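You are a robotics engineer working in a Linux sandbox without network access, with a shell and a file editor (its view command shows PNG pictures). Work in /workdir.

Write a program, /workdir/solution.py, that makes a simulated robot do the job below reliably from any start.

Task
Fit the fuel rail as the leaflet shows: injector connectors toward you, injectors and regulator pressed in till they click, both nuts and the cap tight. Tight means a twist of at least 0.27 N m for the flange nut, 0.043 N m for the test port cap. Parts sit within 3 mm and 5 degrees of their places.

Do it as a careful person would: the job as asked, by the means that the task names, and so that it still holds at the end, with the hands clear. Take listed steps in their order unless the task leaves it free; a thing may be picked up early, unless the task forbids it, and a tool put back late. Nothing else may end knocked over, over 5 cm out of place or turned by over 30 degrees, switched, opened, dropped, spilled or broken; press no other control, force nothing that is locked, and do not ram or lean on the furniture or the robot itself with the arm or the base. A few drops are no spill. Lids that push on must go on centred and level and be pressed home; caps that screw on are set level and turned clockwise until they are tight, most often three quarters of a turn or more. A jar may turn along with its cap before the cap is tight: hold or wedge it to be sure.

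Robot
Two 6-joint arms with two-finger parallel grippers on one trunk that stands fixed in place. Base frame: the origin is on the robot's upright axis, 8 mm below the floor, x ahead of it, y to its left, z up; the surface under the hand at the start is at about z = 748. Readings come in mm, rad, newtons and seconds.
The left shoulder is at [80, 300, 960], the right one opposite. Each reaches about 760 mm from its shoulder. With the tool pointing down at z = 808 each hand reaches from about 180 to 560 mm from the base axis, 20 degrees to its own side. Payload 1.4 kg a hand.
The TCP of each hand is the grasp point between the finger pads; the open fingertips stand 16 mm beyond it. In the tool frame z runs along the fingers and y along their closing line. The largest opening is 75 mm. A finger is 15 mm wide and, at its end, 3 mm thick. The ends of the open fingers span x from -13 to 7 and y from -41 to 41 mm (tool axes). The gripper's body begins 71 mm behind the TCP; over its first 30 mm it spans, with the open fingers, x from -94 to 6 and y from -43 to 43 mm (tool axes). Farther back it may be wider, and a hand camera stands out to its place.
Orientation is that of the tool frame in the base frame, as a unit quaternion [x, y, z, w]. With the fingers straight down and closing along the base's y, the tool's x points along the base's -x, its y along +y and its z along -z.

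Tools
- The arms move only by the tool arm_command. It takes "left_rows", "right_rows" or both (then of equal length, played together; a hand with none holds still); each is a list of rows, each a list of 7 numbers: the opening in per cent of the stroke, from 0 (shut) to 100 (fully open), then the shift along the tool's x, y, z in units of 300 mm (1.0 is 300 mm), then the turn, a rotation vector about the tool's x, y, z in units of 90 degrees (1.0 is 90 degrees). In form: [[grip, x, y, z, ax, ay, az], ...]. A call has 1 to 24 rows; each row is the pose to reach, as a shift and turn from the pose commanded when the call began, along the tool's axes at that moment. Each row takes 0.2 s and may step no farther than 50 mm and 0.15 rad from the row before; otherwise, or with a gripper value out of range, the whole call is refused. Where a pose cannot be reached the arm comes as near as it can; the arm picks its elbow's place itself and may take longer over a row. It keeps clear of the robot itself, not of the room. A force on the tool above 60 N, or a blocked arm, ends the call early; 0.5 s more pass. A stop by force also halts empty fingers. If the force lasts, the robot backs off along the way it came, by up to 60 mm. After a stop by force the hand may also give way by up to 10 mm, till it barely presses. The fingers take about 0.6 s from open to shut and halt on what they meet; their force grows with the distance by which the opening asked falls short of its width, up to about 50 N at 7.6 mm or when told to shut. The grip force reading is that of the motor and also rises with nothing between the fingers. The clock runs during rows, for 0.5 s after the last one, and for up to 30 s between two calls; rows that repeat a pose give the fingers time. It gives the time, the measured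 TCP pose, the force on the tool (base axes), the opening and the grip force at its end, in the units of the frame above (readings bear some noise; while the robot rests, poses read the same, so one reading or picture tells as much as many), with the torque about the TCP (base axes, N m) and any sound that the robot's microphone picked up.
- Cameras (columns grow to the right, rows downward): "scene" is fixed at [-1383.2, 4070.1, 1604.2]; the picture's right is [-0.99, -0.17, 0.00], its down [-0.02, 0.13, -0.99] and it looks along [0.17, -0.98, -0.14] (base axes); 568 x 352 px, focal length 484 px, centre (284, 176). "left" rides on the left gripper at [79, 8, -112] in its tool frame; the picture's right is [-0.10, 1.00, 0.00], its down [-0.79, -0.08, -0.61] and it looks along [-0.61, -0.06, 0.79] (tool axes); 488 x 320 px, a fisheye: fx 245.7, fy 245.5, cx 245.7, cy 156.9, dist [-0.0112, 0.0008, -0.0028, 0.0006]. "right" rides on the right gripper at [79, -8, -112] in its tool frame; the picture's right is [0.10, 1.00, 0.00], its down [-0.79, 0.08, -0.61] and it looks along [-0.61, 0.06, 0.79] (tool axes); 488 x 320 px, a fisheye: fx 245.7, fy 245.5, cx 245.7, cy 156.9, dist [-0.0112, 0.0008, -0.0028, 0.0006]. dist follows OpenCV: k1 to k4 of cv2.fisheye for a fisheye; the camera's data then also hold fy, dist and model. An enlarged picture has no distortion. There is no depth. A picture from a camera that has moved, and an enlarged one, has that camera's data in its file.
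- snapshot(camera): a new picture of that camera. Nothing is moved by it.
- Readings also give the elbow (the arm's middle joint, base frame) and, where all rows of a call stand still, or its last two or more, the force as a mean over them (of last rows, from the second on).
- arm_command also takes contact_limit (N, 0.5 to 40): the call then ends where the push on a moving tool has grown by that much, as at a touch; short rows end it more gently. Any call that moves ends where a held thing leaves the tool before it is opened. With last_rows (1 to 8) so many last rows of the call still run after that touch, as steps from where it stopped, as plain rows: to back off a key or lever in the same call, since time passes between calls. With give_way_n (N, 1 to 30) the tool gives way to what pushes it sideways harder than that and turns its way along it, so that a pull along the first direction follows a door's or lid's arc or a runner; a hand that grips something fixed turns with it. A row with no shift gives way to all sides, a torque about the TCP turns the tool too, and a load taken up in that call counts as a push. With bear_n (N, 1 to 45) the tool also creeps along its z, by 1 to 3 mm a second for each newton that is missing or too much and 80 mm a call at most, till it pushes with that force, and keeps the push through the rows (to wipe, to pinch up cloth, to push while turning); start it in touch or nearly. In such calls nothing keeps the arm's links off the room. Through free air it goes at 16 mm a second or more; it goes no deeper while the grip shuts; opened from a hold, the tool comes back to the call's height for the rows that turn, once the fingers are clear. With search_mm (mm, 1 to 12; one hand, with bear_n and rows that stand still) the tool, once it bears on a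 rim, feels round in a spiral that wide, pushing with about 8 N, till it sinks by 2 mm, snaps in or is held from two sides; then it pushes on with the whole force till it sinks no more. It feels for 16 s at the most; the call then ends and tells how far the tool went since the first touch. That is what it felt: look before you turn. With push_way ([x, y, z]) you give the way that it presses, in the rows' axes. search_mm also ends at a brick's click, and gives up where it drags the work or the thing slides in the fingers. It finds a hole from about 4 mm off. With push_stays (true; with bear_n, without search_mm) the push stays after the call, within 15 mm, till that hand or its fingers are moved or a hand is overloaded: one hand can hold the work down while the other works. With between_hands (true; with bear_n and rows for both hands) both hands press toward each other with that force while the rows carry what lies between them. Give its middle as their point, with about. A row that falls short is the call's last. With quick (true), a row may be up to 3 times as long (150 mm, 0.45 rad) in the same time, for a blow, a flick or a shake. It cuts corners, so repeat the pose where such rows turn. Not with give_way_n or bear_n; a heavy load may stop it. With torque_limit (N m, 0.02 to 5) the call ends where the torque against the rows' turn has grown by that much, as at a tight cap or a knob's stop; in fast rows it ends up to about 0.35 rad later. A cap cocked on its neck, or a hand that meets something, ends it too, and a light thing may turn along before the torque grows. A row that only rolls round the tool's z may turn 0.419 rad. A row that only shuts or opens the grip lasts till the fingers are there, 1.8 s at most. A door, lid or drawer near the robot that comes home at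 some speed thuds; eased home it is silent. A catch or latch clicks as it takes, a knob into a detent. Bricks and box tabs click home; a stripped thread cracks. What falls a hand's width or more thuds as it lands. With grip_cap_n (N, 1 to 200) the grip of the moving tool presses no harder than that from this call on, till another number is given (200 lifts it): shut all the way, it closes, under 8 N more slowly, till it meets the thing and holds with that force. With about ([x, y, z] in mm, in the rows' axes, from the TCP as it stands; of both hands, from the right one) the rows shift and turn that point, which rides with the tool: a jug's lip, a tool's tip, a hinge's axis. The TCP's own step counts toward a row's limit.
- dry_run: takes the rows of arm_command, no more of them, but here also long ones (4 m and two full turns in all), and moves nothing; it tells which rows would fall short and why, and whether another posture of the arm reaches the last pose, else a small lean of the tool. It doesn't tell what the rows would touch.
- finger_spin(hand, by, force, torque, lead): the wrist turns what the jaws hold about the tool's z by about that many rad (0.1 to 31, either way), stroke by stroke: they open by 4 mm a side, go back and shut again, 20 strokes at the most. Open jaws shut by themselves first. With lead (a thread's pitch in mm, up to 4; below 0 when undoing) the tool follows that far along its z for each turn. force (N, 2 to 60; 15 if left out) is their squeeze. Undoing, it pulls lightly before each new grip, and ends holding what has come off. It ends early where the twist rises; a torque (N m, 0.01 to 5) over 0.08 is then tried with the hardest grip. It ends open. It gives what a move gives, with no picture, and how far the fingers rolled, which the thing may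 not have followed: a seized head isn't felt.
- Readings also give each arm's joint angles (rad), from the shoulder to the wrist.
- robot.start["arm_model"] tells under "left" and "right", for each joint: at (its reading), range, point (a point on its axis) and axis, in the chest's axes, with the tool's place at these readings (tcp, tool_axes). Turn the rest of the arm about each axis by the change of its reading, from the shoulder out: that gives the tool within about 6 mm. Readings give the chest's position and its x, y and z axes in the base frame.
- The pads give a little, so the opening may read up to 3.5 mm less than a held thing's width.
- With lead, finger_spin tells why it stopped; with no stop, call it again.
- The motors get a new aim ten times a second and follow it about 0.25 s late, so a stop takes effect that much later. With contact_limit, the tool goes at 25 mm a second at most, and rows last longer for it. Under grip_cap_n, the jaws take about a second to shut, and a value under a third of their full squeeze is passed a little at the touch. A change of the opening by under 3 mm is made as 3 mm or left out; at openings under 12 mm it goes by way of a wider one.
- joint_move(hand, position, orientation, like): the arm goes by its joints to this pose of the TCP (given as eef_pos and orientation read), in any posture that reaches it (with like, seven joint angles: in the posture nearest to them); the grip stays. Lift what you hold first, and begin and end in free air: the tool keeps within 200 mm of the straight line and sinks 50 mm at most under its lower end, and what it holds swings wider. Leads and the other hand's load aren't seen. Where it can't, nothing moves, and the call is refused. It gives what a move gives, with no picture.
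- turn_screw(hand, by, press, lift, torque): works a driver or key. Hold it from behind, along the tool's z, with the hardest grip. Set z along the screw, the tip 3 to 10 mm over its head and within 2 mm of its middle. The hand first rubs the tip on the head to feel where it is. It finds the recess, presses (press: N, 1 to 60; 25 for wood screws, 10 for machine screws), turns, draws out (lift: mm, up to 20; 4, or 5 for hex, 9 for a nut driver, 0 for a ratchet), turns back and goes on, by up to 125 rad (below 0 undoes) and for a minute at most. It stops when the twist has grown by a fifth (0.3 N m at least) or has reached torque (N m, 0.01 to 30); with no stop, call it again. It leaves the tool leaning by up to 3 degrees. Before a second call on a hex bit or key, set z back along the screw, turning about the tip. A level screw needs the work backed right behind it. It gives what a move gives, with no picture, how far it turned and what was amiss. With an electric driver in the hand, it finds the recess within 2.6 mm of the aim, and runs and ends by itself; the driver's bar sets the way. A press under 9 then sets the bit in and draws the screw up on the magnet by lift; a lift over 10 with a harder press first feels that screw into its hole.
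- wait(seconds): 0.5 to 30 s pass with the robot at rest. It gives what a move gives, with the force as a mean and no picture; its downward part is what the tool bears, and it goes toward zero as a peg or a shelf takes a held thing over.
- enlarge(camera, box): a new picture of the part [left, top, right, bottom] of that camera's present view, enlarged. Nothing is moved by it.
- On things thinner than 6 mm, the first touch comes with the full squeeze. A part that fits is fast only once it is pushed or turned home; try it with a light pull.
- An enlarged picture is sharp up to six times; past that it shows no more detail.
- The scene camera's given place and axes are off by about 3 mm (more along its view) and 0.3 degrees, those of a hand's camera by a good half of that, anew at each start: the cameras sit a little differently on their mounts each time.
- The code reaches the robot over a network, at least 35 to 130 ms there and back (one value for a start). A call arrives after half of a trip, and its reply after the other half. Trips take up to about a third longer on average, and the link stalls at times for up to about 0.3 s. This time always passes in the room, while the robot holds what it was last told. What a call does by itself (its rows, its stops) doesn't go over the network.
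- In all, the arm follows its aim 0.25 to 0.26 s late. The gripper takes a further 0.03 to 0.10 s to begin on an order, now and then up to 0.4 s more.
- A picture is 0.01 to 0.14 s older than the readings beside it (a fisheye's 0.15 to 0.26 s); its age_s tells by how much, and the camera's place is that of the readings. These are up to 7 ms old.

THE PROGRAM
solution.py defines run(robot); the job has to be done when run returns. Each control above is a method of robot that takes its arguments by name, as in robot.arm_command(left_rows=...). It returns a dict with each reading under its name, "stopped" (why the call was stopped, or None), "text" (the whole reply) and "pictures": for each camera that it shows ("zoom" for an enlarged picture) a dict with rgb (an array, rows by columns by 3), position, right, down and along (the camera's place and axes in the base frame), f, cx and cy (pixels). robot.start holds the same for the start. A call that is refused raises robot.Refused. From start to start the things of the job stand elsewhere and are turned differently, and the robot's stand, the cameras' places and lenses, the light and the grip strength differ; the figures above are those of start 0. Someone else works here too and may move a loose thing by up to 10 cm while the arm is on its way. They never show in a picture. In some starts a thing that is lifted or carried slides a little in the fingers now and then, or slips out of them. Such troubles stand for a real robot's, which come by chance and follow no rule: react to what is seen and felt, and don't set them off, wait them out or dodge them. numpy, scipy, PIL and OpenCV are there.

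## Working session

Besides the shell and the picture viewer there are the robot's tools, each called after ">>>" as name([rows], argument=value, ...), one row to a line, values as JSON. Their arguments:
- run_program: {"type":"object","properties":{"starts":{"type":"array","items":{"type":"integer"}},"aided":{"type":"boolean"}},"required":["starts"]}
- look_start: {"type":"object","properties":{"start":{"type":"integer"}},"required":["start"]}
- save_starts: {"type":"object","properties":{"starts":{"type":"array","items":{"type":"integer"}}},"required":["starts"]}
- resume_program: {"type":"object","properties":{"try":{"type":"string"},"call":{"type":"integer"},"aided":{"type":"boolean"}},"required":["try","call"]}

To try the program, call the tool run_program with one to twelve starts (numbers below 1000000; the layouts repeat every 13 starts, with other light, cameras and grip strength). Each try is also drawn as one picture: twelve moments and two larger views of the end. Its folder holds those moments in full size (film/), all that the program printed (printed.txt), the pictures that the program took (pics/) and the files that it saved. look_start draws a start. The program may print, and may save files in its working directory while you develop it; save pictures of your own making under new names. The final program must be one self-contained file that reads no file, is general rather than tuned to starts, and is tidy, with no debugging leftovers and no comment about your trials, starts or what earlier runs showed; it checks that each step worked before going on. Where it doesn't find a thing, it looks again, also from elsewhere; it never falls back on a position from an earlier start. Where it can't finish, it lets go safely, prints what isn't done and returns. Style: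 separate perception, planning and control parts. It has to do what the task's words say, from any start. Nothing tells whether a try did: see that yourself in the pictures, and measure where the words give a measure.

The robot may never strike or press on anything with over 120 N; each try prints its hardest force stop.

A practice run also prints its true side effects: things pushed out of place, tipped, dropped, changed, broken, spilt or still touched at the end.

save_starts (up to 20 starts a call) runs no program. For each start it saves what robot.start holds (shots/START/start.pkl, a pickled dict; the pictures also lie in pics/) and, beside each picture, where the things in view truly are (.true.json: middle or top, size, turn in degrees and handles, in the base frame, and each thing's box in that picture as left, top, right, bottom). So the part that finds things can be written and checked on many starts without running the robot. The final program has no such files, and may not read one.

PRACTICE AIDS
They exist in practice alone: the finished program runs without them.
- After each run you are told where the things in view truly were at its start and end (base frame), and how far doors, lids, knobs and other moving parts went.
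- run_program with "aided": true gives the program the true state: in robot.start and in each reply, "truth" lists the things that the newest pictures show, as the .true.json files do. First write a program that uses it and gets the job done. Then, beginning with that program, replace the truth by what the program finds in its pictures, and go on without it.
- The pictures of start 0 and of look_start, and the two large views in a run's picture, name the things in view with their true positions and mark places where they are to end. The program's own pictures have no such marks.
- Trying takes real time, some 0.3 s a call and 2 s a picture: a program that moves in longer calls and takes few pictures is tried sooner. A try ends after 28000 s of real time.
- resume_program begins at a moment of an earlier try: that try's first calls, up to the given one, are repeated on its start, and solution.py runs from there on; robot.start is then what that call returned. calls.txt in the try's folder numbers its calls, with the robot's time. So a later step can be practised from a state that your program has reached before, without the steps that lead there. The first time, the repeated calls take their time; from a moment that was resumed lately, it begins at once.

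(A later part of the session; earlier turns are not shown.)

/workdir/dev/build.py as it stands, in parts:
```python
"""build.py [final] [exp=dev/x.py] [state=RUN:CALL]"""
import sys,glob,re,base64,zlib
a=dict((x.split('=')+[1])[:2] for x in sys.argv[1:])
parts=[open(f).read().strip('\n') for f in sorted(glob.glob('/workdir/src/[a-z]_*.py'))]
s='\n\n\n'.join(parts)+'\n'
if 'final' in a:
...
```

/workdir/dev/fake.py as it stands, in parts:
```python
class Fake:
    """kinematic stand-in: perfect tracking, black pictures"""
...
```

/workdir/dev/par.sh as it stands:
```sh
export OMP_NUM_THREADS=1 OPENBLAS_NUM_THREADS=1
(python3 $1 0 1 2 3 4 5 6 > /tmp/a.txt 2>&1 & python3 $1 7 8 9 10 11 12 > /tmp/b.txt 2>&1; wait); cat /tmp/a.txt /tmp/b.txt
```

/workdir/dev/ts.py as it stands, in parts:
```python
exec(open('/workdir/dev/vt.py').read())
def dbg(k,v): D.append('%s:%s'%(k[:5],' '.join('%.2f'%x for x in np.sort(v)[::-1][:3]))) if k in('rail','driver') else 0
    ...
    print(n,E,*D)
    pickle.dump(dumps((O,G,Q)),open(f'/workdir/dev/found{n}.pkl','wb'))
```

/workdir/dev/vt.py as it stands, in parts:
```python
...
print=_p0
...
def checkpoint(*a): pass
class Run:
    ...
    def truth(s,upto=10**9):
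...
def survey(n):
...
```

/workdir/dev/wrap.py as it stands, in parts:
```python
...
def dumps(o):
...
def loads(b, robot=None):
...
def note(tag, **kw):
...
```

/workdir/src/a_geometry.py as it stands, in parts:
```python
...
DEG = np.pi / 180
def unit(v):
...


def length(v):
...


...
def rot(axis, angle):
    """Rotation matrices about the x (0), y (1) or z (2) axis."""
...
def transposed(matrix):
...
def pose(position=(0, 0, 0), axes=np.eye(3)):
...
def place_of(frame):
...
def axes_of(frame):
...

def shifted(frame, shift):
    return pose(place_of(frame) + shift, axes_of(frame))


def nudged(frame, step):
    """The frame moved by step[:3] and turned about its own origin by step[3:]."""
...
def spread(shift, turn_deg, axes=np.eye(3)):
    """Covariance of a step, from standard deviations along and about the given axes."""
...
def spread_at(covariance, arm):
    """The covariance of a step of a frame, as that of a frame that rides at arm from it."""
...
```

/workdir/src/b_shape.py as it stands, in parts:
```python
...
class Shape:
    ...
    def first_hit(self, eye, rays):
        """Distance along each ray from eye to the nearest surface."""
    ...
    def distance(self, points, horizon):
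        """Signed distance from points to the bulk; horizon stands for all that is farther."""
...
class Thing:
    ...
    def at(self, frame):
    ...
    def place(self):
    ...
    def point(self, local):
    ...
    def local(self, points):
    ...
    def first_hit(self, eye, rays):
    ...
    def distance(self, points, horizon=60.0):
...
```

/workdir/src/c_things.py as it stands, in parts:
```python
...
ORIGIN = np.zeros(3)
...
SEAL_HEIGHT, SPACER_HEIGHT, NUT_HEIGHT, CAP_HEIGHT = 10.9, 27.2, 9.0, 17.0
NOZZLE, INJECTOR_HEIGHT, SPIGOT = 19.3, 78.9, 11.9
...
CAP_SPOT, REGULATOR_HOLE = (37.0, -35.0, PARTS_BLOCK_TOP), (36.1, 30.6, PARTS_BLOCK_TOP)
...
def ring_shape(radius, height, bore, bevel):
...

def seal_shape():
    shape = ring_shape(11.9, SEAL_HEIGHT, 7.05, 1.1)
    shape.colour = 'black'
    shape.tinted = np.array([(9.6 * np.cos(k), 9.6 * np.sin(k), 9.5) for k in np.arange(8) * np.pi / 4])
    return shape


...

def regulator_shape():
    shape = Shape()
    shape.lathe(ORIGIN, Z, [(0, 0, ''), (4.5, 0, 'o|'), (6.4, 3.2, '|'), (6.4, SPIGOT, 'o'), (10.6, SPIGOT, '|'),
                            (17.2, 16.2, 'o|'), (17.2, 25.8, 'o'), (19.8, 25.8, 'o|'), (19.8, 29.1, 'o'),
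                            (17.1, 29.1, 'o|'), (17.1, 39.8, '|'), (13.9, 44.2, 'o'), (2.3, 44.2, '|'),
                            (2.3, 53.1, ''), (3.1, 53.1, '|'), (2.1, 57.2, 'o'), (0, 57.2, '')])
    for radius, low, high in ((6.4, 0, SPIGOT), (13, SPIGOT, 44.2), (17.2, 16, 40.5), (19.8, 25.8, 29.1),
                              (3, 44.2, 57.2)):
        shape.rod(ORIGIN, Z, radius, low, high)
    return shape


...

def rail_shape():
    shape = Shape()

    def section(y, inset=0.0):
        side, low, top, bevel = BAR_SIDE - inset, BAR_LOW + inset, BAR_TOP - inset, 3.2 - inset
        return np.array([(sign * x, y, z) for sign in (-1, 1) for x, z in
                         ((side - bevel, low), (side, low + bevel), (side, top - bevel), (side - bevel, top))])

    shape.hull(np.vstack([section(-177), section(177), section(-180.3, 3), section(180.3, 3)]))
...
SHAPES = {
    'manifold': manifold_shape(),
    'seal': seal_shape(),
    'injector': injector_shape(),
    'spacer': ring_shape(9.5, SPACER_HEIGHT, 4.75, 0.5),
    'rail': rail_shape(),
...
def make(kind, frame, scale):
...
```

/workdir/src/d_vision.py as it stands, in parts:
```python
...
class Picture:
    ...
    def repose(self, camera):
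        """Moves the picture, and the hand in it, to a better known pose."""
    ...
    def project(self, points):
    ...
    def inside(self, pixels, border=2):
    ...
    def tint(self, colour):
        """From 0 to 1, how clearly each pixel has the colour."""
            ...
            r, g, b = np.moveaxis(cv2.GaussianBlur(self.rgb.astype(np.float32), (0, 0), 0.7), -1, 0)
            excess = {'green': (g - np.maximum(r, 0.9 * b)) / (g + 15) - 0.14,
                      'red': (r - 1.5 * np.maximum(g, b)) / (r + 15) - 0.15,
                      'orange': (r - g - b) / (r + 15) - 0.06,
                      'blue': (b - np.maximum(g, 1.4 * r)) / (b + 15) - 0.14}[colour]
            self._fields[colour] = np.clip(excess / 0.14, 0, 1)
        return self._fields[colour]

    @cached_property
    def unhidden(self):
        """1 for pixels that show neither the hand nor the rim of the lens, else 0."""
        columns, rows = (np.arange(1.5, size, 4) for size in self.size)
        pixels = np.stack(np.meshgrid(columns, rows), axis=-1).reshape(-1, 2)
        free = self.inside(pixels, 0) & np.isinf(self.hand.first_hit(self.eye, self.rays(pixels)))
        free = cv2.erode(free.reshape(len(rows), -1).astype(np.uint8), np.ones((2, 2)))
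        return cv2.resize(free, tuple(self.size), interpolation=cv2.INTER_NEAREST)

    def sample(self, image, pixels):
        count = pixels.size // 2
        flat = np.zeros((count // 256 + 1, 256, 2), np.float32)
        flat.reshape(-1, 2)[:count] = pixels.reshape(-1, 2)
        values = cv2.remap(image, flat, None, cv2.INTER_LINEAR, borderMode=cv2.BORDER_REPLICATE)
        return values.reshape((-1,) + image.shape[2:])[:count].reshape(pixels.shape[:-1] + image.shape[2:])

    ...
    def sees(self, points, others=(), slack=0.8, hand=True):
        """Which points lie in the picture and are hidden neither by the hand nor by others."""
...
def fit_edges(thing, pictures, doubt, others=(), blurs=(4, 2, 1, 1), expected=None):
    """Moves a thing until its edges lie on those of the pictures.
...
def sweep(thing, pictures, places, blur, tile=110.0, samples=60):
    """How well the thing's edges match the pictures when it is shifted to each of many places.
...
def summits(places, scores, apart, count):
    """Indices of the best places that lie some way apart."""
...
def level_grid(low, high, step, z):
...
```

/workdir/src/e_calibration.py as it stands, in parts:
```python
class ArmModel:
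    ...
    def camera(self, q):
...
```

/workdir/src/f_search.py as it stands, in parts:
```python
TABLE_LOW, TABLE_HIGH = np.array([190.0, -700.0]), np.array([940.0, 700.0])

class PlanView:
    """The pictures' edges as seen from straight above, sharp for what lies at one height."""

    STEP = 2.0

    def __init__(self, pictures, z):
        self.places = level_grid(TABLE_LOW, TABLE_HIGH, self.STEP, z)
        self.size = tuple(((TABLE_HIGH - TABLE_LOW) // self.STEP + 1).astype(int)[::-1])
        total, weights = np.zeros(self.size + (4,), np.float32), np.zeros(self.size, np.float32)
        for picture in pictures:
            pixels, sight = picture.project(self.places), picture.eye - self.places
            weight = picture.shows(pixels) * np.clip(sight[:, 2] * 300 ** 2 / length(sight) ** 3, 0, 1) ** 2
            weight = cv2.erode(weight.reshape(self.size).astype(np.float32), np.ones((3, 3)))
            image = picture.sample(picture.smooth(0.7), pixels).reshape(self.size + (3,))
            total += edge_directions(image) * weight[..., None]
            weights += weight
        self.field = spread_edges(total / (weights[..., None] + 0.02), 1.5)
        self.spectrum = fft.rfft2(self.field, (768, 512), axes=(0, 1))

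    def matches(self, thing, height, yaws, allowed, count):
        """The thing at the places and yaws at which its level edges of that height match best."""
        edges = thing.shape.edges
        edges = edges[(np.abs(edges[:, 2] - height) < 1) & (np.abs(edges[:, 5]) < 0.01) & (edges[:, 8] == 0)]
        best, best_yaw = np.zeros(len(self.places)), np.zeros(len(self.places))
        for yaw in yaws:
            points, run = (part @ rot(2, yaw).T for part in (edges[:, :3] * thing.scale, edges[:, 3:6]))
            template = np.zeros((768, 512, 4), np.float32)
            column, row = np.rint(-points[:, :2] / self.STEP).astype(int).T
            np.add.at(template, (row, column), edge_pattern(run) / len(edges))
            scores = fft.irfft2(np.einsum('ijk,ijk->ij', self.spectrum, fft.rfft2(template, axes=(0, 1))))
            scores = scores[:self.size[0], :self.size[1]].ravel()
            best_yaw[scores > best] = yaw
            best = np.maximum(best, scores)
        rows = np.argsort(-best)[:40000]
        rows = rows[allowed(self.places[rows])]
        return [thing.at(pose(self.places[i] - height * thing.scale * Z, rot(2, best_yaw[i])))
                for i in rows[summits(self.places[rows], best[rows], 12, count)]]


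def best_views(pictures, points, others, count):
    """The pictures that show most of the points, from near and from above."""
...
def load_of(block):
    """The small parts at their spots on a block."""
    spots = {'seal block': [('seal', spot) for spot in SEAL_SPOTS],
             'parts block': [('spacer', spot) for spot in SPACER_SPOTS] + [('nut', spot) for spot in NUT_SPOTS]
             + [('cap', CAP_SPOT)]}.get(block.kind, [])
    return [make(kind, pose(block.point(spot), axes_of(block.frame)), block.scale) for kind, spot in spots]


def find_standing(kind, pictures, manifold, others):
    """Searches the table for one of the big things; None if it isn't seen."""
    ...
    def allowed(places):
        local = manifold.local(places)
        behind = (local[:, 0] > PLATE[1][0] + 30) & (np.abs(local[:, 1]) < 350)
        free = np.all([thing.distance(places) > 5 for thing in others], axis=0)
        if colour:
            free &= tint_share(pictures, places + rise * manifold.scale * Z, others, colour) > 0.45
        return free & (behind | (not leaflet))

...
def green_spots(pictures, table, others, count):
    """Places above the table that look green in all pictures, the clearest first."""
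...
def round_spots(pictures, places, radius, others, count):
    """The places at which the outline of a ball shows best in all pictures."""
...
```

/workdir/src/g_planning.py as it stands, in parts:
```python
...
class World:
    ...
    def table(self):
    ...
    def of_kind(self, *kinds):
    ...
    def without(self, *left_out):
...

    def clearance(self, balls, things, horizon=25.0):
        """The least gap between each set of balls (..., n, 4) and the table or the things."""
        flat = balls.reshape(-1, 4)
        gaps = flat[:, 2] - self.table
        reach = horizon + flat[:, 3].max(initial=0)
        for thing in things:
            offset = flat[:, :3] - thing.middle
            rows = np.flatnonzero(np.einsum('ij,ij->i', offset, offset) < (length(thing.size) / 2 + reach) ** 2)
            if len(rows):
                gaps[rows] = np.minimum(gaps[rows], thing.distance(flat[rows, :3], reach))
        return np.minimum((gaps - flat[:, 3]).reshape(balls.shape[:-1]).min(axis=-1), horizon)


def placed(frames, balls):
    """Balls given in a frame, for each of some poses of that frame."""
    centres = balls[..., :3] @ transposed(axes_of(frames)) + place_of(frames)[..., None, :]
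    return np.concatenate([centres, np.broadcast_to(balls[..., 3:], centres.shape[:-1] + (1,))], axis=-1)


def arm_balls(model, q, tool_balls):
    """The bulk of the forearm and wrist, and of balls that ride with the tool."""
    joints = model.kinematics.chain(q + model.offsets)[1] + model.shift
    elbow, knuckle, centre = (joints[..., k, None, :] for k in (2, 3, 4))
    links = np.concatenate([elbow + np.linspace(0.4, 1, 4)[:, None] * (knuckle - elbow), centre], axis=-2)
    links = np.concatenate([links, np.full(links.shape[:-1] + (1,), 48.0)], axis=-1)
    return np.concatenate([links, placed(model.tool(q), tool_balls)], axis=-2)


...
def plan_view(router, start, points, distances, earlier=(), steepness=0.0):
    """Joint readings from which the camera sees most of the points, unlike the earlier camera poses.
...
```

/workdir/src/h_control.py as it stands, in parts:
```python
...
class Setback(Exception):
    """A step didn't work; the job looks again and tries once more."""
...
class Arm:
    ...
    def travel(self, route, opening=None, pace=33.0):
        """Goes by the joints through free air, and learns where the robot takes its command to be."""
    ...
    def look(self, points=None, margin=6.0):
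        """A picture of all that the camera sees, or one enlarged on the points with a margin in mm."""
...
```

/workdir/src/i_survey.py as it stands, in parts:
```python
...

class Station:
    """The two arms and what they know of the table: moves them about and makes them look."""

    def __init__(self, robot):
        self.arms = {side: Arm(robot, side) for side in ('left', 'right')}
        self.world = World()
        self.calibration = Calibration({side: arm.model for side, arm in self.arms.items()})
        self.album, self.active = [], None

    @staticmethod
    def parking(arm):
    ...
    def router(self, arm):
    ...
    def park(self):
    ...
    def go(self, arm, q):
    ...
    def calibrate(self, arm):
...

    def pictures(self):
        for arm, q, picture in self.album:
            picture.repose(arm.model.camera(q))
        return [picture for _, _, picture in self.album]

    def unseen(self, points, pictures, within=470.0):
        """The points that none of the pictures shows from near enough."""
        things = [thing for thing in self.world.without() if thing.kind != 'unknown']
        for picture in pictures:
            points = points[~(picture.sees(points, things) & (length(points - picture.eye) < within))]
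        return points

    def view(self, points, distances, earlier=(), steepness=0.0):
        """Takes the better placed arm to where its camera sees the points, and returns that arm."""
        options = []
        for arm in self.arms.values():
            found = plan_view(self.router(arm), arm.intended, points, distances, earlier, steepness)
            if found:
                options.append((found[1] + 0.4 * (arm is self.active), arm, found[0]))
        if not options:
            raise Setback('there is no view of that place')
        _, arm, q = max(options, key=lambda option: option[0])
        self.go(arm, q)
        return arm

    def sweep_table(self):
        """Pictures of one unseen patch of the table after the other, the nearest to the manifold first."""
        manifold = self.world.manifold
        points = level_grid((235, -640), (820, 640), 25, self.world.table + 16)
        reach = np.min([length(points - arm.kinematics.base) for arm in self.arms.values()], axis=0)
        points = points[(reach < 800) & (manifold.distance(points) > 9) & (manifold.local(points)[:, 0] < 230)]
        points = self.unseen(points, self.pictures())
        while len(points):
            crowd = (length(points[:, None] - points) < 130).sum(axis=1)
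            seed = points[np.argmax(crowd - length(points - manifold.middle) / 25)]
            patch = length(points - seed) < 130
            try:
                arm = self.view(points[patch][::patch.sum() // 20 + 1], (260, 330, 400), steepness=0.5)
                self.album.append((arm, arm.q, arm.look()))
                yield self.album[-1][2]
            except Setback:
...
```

```bash
cd /workdir && python3 - <<'E'
s=open('src/f_search.py').read()
s=s.replace("np.array([190.0, -700.0]), np.array([940.0, 700.0])","np.array([180.0, -790.0]), np.array([940.0, 790.0])").replace("(768, 512, 4)","self.PADDED + (4,)").replace("(768, 512)","self.PADDED").replace("    STEP = 2.0\n","    STEP, PADDED = 2.0, (900, 500)\n")
s+='''

def attitudes(tilts_deg, turns, rolls=1):
    """Rotations that tip a thing by the tilts toward evenly spaced sides, rolled about its own axis."""
    return np.array([rot(2, 2 * np.pi * turn / count) @ rot(1, tilt) @ rot(2, 2 * np.pi * roll / rolls)
                     for tilt in np.array(tilts_deg) * DEG for count in [max(1, round(turns * np.sin(tilt)))]
                     for turn in range(count) for roll in range(rolls)])


def settle(starts, pictures, others, merit=lambda fit: fit.match):
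    """The best of the edge fits from several starts, with its merit."""
    per_mm = np.mean([picture.focal[0] / length(starts[0].place - picture.eye) for picture in pictures])
    blurs = np.maximum(per_mm * np.array([2.5, 1.5, 1, 0.6, 0.3]), 0.8)
    fits = [fit_edges(start, pictures, spread_at(spread(4, 12), start.place - start.middle), others, blurs)
            for start in starts]
    return max(((fit, merit(fit) * min(1, fit.count / 50)) for fit in fits), key=lambda pair: pair[1])


def pose_injector(spot, pictures, scale, others):
    """The injector whose green part is at the spot, from its colours and then its edges."""
    def colours(frames):
        total = 0.0
        for colour, points, weight in (('green', INJECTOR_GREEN, 1), ('green', INJECTOR_PLAIN, -0.5),
                                       ('red', INJECTOR_RED, 0.4)):
            points = placed(frames, np.column_stack([points * scale, points[:, 0]]))[..., :3]
            for picture in pictures:
                total += weight * picture.sample(picture.tint(colour), picture.project(points)).mean(axis=-1)
        return total / len(pictures)

    middle = pose(-INJECTOR_GREEN.mean(axis=0) * scale)
    frames = pose(spot, attitudes(np.arange(0, 181, 15), 24, 12))
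    frames = frames[np.argsort(-colours(frames @ middle))[:60]]
    random = np.random.default_rng(0)
    for size in (1, 1, 0.8, 0.6, 0.5, 0.4, 0.3):
        steps = random.normal(size=(40 * len(frames), 6)) * size * [2, 2, 2, 0.12, 0.12, 0.12]
        steps[:len(frames)] = 0
        trials = nudged(np.tile(frames, (40, 1, 1)), steps)
        scores = colours(trials @ middle).reshape(40, -1)
        frames = trials.reshape(40, -1, 4, 4)[scores.argmax(axis=0), np.arange(len(frames))]
    marks = placed(frames, np.array([(0, 0, 30, 0), (-30, 0, 0, 0)]))[..., :3].reshape(-1, 6)
    starts = [make('injector', frames[i] @ middle, scale) for i in summits(marks, scores.max(axis=0) + 1, 9, 5)]
    return settle(starts, pictures, others, lambda fit: (2 * fit.match + colours(fit.thing.frame[None])[0]) / 3)


def pose_round(kind, spot, pictures, scale, others):
    """The turned part whose middle is near the spot, however it lies."""
    ticks = np.arange(-6, 7, 3.0)
    shifts = np.stack(np.meshgrid(ticks, ticks, ticks), axis=-1).reshape(-1, 3)
    starts = []
    for axes in attitudes((0, 75, 90, 105, 180) if kind == 'regulator' else (0, 90, 180), 20):
        guess = make(kind, pose(spot, axes) @ pose(-SHAPES[kind].middle * scale), scale)
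        scores = sweep(guess, pictures, guess.place + shifts, 2, tile=1e4, samples=40)
        starts.append((scores.max(), guess.at(shifted(guess.frame, shifts[scores.argmax()]))))
    starts.sort(key=lambda start: -start[0])
    return settle([start for _, start in starts[:6]], pictures, others)
'''
open('src/f_search.py','w').write(s)
s=open('src/c_things.py').read()
import re
s=re.sub(r"\n    shape\.colour, shape\.tinted = [^\n]*","",s)
s=re.sub(r"\n    shape\.(colour|tinted) = [^\n]*","",s)
s=s.replace("""def seal_shape():
    shape = ring_shape(11.9, SEAL_HEIGHT, 7.05, 1.1)
    return shape


""","").replace("'seal': seal_shape(),","'seal': ring_shape(11.9, SEAL_HEIGHT, 7.05, 1.1),")
s=s.replace("""def rail_shape():""","""def ring_points(radius, heights, count):
    return np.array([(radius * np.cos(k), radius * np.sin(k), z) for z in heights
                     for k in np.arange(count) * 2 * np.pi / count])


INJECTOR_GREEN = np.vstack([ring_points(8.5, (39, 46, 53), 6),
                            [(x, y, z) for x in (-16, -25) for y in (-6, 6) for z in (43, 52)]])
INJECTOR_PLAIN, INJECTOR_RED = ring_points(0, (3, 12, 21, 27, 68, 76), 1), ring_points(6, (72.5,), 6)


def rail_shape():""")
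open('src/c_things.py','w').write(s)
s=open('src/b_shape.py').read()
s=re.sub(r"\n        self.colour, self.tinted = [^\n]*","",s)
open('src/b_shape.py','w').write(s)
s=open('src/g_planning.py').read()
a=s.index("def placed("); b=s.index("def arm_balls(")
s=s[:a]+s[b:]
open('src/g_planning.py','w').write(s)
s=open('src/a_geometry.py').read()
s=s.replace('''def shifted(frame, shift):''','''def placed(frames, points):
    """Points, or balls with their radii, given in a frame, for each of some poses of that frame."""
    centres = points[..., :3] @ transposed(axes_of(frames)) + place_of(frames)[..., None, :]
    radii = np.broadcast_to(points[..., 3:], centres.shape[:-1] + (points.shape[-1] - 3,))
    return np.concatenate([centres, radii], axis=-1)


def shifted(frame, shift):''')
open('src/a_geometry.py','w').write(s)
s=open('src/f_search.py').read()
s=s.replace("placed(frames, np.column_stack([points * scale, points[:, 0]]))[..., :3]","placed(frames, points * scale)").replace("np.array([(0, 0, 30, 0), (-30, 0, 0, 0)]))[..., :3].reshape","np.array([30 * Z, -30 * X])).reshape")
open('src/f_search.py','w').write(s)
E
cat > dev/t.py <<'E'
exec(open('/workdir/dev/vt.py').read())
def dbg(*a): pass
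for n in map(int,sys.argv[1:]):
    t0=time.time();R,S,P=survey(n); M=S.world.manifold; s=M.scale; TT=R.truth()
    O,G,Q=loads(pickle.load(open(f'dev/found{n}.pkl','rb'))); out=[]; ims=[]; F=[]
    def rep(fit,m,name,V):
        t=fit.thing; u=min([u for u in TT if name in u['name']],key=lambda u:length(t.middle-u['centre']))
        out.append('%.2f:%d,%d'%(m,length((t.middle-u['centre'])[:2]),np.arccos(t.frame[2,2])/DEG-u['tilt']))
    for g in G[:5]:
        V=best_views(P,g[None],O,6); fit,m=pose_injector(g,V,s,O); rep(fit,m,'green',V); F.append((m,fit.thing))
    out.append('|'); t1=time.time()
    pb=[o for o in O if o.kind=='parts block'][0]
    for q in [pb.point(np.add(REGULATOR_HOLE,[0,0,28.6-SPIGOT]))]+list(Q[:4]):
        V=best_views(P,q[None],O,5); fit,m=pose_round('regulator',q,V,s,O); rep(fit,m,'regul',V); F.append((m,fit.thing))
    print(n,*out,'%.0f %.0f'%(t1-t0,time.time()-t1))
    pickle.dump(dumps(O+[t for m,t in F[:4]]+[max(F[5:],key=lambda f:f[0])[1]]),open(f'dev/world{n}.pkl','wb'))
E
sh dev/par.sh dev/t.py
```

```text
0 0.59:4,-17 0.56:1,34 0.50:6,-16 0.54:3,-15 0.28:47,14 | 0.29:227,-16 0.61:2,0 0.36:396,-70 0.31:1089,81 0.31:468,7 4 5
1 0.68:1,0 0.57:4,-17 0.60:2,-1 0.55:10,-15 0.63:1,0 | 0.30:192,25 0.40:122,88 0.35:278,-4 0.40:253,-61 0.45:2,-52 4 5
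2 0.54:9,-31 0.58:3,-12 0.50:6,95 0.59:1,-2 0.50:12,79 | 0.28:112,-8 0.58:3,2 0.36:118,-12 0.30:503,86 0.35:195,-7 4 5
3 0.70:3,-1 0.66:5,-2 0.56:6,-2 0.66:4,-5 0.23:81,-31 | 0.65:5,1 0.35:933,168 0.40:189,12 0.32:912,73 0.36:331,57 4 5
4 0.73:1,0 0.68:0,-3 0.56:8,10 0.49:16,13 0.43:4,0 | 0.24:101,-6 0.61:2,-4 0.40:289,-2 0.31:95,-7 0.45:607,76 4 5
5 0.56:13,-3 0.72:1,-1 0.63:11,-5 0.53:11,-20 0.48:16,-23 | 0.24:56,2 0.57:2,4 0.46:150,91 0.36:371,13 0.33:274,5 4 5
6 0.72:7,-3 0.68:7,-2 0.59:5,-7 0.56:4,-9 0.55:22,-16 | 0.33:270,-12 0.30:567,63 0.31:541,65 0.37:140,16 0.44:122,54 4 5
7 0.68:7,3 0.63:5,-2 0.54:3,7 0.55:6,23 0.21:63,19 | 0.30:241,16 0.58:6,2 0.28:307,-1 0.45:338,30 0.35:148,20 4 5
8 0.49:5,11 0.57:5,-15 0.64:5,0 0.55:3,-6 0.53:6,8 | 0.70:0,3 0.29:889,114 0.32:893,8 0.30:897,6 0.30:914,14 4 5
9 0.67:3,-2 0.61:4,0 0.58:4,-2 0.64:8,3 0.44:2,-3 | 0.25:75,3 0.54:3,0 0.38:134,25 0.37:297,8 0.44:406,74 4 5
10 0.60:6,-6 0.62:3,-11 0.58:6,1 0.46:1,-30 0.43:13,15 | 0.30:214,-4 0.44:6,-30 0.40:145,-11 0.48:280,25 0.32:123,-9 4 5
11 0.64:4,17 0.71:3,1 0.73:2,1 0.57:1,11 0.65:7,-8 | 0.29:126,5 0.56:1,0 0.36:86,4 0.32:284,-14 0.41:411,-84 4 5
12 0.71:2,-1 0.67:4,2 0.69:3,-4 0.70:3,-5 0.45:7,-25 | 0.22:96,8 0.58:2,1 0.29:874,84 0.27:291,17 0.32:348,-29 4 5
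```

```bash
cd /workdir && python3 - <<'E'
s=open('src/f_search.py').read()
a=s.index("def pose_injector("); b=s.index("    middle = pose(-INJECTOR_GREEN")
s=s[:a]+'''def pose_injector(spot, pictures, scale, others):
    """The injector whose green part is at the spot, from its colours and then its edges."""
    depths = [picture.depth(others) for picture in pictures]
    floor = others[0].place[2]

    def colours(frames):
        total = 0.0
        for colour, points, weight in (('green', INJECTOR_GREEN, 1), ('green', INJECTOR_PLAIN, -0.5),
                                       ('red', INJECTOR_RED, 0.4)):
            points = placed(frames, points * scale)
            total -= np.maximum(floor - points[..., 2].min(axis=-1), 0) / 20
            for picture, depth in zip(pictures, depths):
                pixels = picture.project(points)
                hidden = ~picture.inside(pixels) | (picture.sample(depth, pixels / 4) < length(points - picture.eye) - 2)
                tint = np.where(hidden, 0.5, picture.sample(picture.tint(colour), pixels))
                total += weight * tint.mean(axis=-1) / len(pictures)
        return total

'''+s[b:]
open('src/f_search.py','w').write(s)
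s=open('src/d_vision.py').read()
a=s.index("    @cached_property\n    def unhidden"); b=s.index("    def sample(")
s=s[:a]+'''    def depth(self, others=()):
        """How far the hand or the nearest of the others is, at every fourth pixel; 0 at the rim of the lens."""
        pixels = np.stack(np.meshgrid(*[np.arange(1.5, size, 4) for size in self.size]), axis=-1)
        rays = self.rays(pixels.reshape(-1, 2))
        depth = np.min([thing.first_hit(self.eye, rays) for thing in (self.hand, *others)], axis=0)
        return (np.minimum(depth, 5000).reshape(pixels.shape[:2]) * self.inside(pixels, 0)).astype(np.float32)

    @cached_property
    def unhidden(self):
        """1 for pixels that show neither the hand nor the rim of the lens, else 0."""
        free = cv2.erode((self.depth() > 1000).astype(np.uint8), np.ones((2, 2)))
        return cv2.resize(free, tuple(self.size), interpolation=cv2.INTER_NEAREST)

'''+s[b:]
open('src/d_vision.py','w').write(s)

s=open('src/g_planning.py').read()
s=s.replace('''    def clearance(self''','''    def solids(self, *left_out):
        return [thing for thing in self.without(*left_out) if thing.kind != 'unknown']

    def ground(self, points):
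        """The points dropped onto the table, the manifold or a block."""
        eye = np.array([500.0, 0.0, 1e5])
        rays = unit(np.column_stack([points[:, :2], np.full(len(points), self.table)]) - eye)
        hits = [thing.first_hit(eye, rays) for thing in [self.manifold] + self.of_kind('seal block', 'parts block')]
        return np.column_stack([points[:, :2], np.maximum(eye[2] + np.min(hits, axis=0) * rays[:, 2], self.table)])

    def clearance(self''')
open('src/g_planning.py','w').write(s)

s=open('src/i_survey.py').read()
a=s.index("    def pictures(self)")
s=s[:a]+'''    def pictures(self):
        for arm, q, picture in self.album:
            picture.repose(arm.model.camera(q))
        return [picture for _, _, picture in self.album]

    def view(self, points, distances, earlier=(), steepness=0.0, arms=None):
        """Takes the best placed arm to where its camera sees the points, and returns that arm."""
        options = []
        for arm in arms or self.arms.values():
            found = plan_view(self.router(arm), arm.intended, points, distances, earlier, steepness)
            if found:
                options.append((found[1] + 0.4 * (arm is self.active), arm, found[0]))
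        if not options:
            raise Setback('there is no view of that place')
        _, arm, q = max(options, key=lambda option: option[0])
        self.go(arm, q)
        return arm

    def table_points(self, step, centre=ORIGIN, radius=np.inf):
        """A grid on what the arms can reach of the table."""
        points = level_grid((215, -700), (820, 700), step, self.world.table)
        reach = np.min([length(points - arm.kinematics.base) for arm in self.arms.values()], axis=0)
        near = (reach < 800) & (length((points - centre)[:, :2]) < radius)
        return self.world.ground(points[near & (self.world.manifold.local(points)[:, 0] < 240)])

    def cover(self, points, pictures, times):
        """Adds pictures until each point shows in so many of them, as far as that can be done."""
        things = self.world.solids()
        points = points[np.all([thing.distance(points) > 6 for thing in things], axis=0)]

        def shown(picture):
            return picture.sees(points, things) & (length(points - picture.eye) < 470)

        counts = sum(map(shown, pictures), np.zeros(len(points), int))
        while (counts < times).any():
            left = points[counts < times]
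            seed = left[np.argmax((length(left[:, None] - left) < 130).sum(axis=1))]
            patch = (length(points - seed) < 130) & (counts < times)
            earlier = [picture.camera for picture in pictures if picture.sees(seed[None], things)[0]]
            try:
                arm = self.view(points[patch][::patch.sum() // 20 + 1], (260, 330, 400), earlier, 0.5)
                pictures.append(arm.look())
                gained = shown(pictures[-1])
            except Setback:
                gained = np.zeros(len(points), bool)
            dbg('patch', seed, patch.sum(), len(left), gained[patch].sum())  #dev
            counts += gained + times * patch * (gained[patch].sum() < max(4, 0.2 * patch.sum()))
        return pictures

    def inspect(self, kind, spot):
        """Looks closely from several sides; the part of that kind at the spot, or None."""
        world, pictures = self.world, []
        size = SHAPES[kind].size.max() * world.scale
        for _ in range(3):
            points = spot + ring_points(0.15 * size, (0, 0.1 * size), 6)
            arm = self.view(points, (220, 280, 340), [picture.camera for picture in pictures], 1.2)
            pictures.append(arm.look(points, 0.55 * size + 8))
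            if len(pictures) > 1:
                fit, merit = (pose_injector(spot, pictures, world.scale, world.solids()) if kind == 'injector'
                              else pose_round(kind, spot, pictures, world.scale, world.solids()))
                dbg('inspect', kind, spot, merit, fit.match, fit.count)  #dev
                if not 0.3 < merit < 0.55:
                    break
        note('inspect', kind=kind, spot=spot, pictures=pictures, thing=fit.thing, merit=merit, others=world.solids())  #dev
        return fit.thing if merit > 0.42 else None

    def spots(self, kind, pictures, centre, radius):
        """Where a part of that kind may be, the likeliest first."""
        world = self.world
        if kind == 'injector':
            spots = green_spots(pictures, world.table, world.solids(), 4)
            return spots[length((spots - centre)[:, :2]) < radius]
        size = SHAPES[kind].size * world.scale
        places = self.table_points(4, centre, radius) + size.min() / 2 * Z
        return round_spots(pictures, places, size[0] / 2, world.solids(), 6)

    def hunt(self, kind, pictures, tried, centre=ORIGIN, radius=np.inf):
        """Finds one more part of that kind in the pictures and adds it to the world."""
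        for spot in self.spots(kind, pictures, centre, radius):
            if all(length(spot - other) > 15 for other in tried):
                tried.append(spot)
                thing = self.inspect(kind, spot)
                if thing:
                    self.world.things.append(thing)
                    return thing
        return None

    def survey(self):
        """Finds all that is on the table, with more pictures for as long as something is missing."""
        world, pictures = self.world, self.pictures()
        for times in (2, 4, 6):
            self.cover(self.table_points(25) + 16 * Z, pictures, times)
            for kind in ('seal block', 'parts block', 'rail', 'driver', 'leaflet'):
                if not world.of_kind(kind):
                    others = [world.manifold] + world.of_kind('seal block', 'parts block')
                    thing = find_standing(kind, pictures, world.manifold, others)
                    world.things += [thing, *load_of(thing)] if thing else []
            tried = []
            while len(world.of_kind('injector')) < 4 and self.hunt('injector', pictures, tried):
                pass
            for block in world.of_kind('parts block'):
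                upright = make('regulator', pose(block.point(REGULATOR_HOLE - SPIGOT * Z)), world.scale)
                views = best_views(pictures, upright.middle[None], world.solids(), 5)
                if not world.of_kind('regulator') and views and settle([upright], views, world.solids())[1] > 0.4:
                    world.things += filter(None, [self.inspect('regulator', upright.middle)])
            if not world.of_kind('regulator'):
                self.hunt('regulator', pictures, [])
            missing = [kind for kind, count in STOCK.items() if len(world.of_kind(kind)) < count]
            dbg('missing', missing, len(pictures))  #dev
            if not missing:
                break
        self.album = []
        world.things = world.solids()[1:]
        return missing
'''
s=s.replace('''

class Station:''','''STOCK = {'seal block': 1, 'parts block': 1, 'driver': 1, 'leaflet': 1, 'rail': 1, 'injector': 4, 'regulator': 1}


class Station:''')
open('src/i_survey.py','w').write(s)
E
cat > dev/x1.py <<'E'

def experiment(robot, job):
    S = Station(robot)
    for arm in S.arms.values(): arm.travel([S.parking(arm)])
    for arm in S.arms.values(): S.calibrate(arm)
    checkpoint(S, 'calibrated')
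    S.survey(); S.park()
    checkpoint(S, 'surveyed')
E
cat > dev/t.py <<'E'
exec(open('/workdir/dev/vt.py').read()); exec(open('/workdir/dev/fake.py').read())
def dbg(*a): print(*a) if a[0] in('patch','inspect','missing') else 0
R,S,P=survey(2); F=Fake(S.arms)
for a in S.arms.values(): a.lens['rgb']=a.lens['rgb']*0+100
P=P[:16]; t=time.time()
S.cover(S.table_points(25)+16*Z,P,2); print(len(P),time.time()-t)
S.world.things+=loads(pickle.load(open('dev/found2.pkl','rb')))[0][1:]
P=S.pictures()
print(S.spots('regulator',P,ORIGIN,np.inf)[:2]); print(S.inspect('injector',S.spots('injector',P,ORIGIN,np.inf)[0]),time.time()-t)
E
python3 dev/t.py
```

```text
patch [ 340.   -575.    753.39] 89 725 81
patch [ 340.   -575.    753.39] 89 714 88
patch [615.   475.   753.39] 89 592 82
patch [490.   500.   753.39] 89 571 70
patch [640.   575.   753.39] 81 468 71
patch [ 565.   -450.    753.39] 79 394 72
patch [315.   625.   753.39] 64 288 61
patch [690.   300.   753.39] 43 237 43
patch [ 665.   -250.    753.39] 41 221 41
patch [315.   675.   753.39] 41 182 41
patch [715.   275.   753.39] 35 142 34
patch [ 540.   -675.    753.39] 32 108 27
patch [740.   550.   753.39] 16 89 16
patch [ 590.   -675.    753.39] 15 79 15
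patch [ 615.   -300.    753.39] 14 61 14
patch [515.   675.   753.39] 12 47 12
patch [215.    25.   753.39] 10 37 10
patch [740.   475.   753.39] 9 25 9
patch [715.    25.   753.39] 6 16 6
patch [540.   650.   753.39] 4 10 4
patch [215.   -25.   753.39] 3 6 3
patch [ 215.   -700.    753.39] 2 3 2
patch [ 640.   -700.    753.39] 1 1 1
39 1.7053570747375488
[[515.   128.   812.68]
 [503.   -32.   812.68]]
inspect injector [634.13 -30.17 748.39] 0.08750000161429246 1.3000889100298494e-19 79
None 5.022423028945923
```

```bash
cd /workdir && python3 - <<'E'
s=open('src/i_survey.py').read()
s=s.replace("for times in (2, 4, 6):","for times in (1, 3, 5):")
s=s.replace("""        places = self.table_points(4, centre, radius) + size.min() / 2 * Z
        return round_spots(pictures, places, size[0] / 2, world.solids(), 6)
""","""        places = self.table_points(size[0] / 9, centre, radius)
        low = places[:, 2] < world.table + 35
        return np.vstack([round_spots(pictures, part + 0.45 * size.min() * Z, size[0] / 2, world.solids(), count)
                          for part, count in ((places[low], 5), (places[~low], 2))])
""")
open('src/i_survey.py','w').write(s)
s=open('src/f_search.py').read()
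s=s.replace("others, colour) > 0.45","others, colour) > 0.3")
open('src/f_search.py','w').write(s)
E
python3 dev/t.py | tail -4; python3 dev/build.py exp=dev/x1.py
```

```text
[[ 492.68 -156.22  758.26]
 [ 450.25  688.38  753.  ]]
inspect injector [634.13 -30.17 748.39] 0.08750000161429246 1.3000889100298494e-19 79
None 5.10387110710144
1945 lines
```

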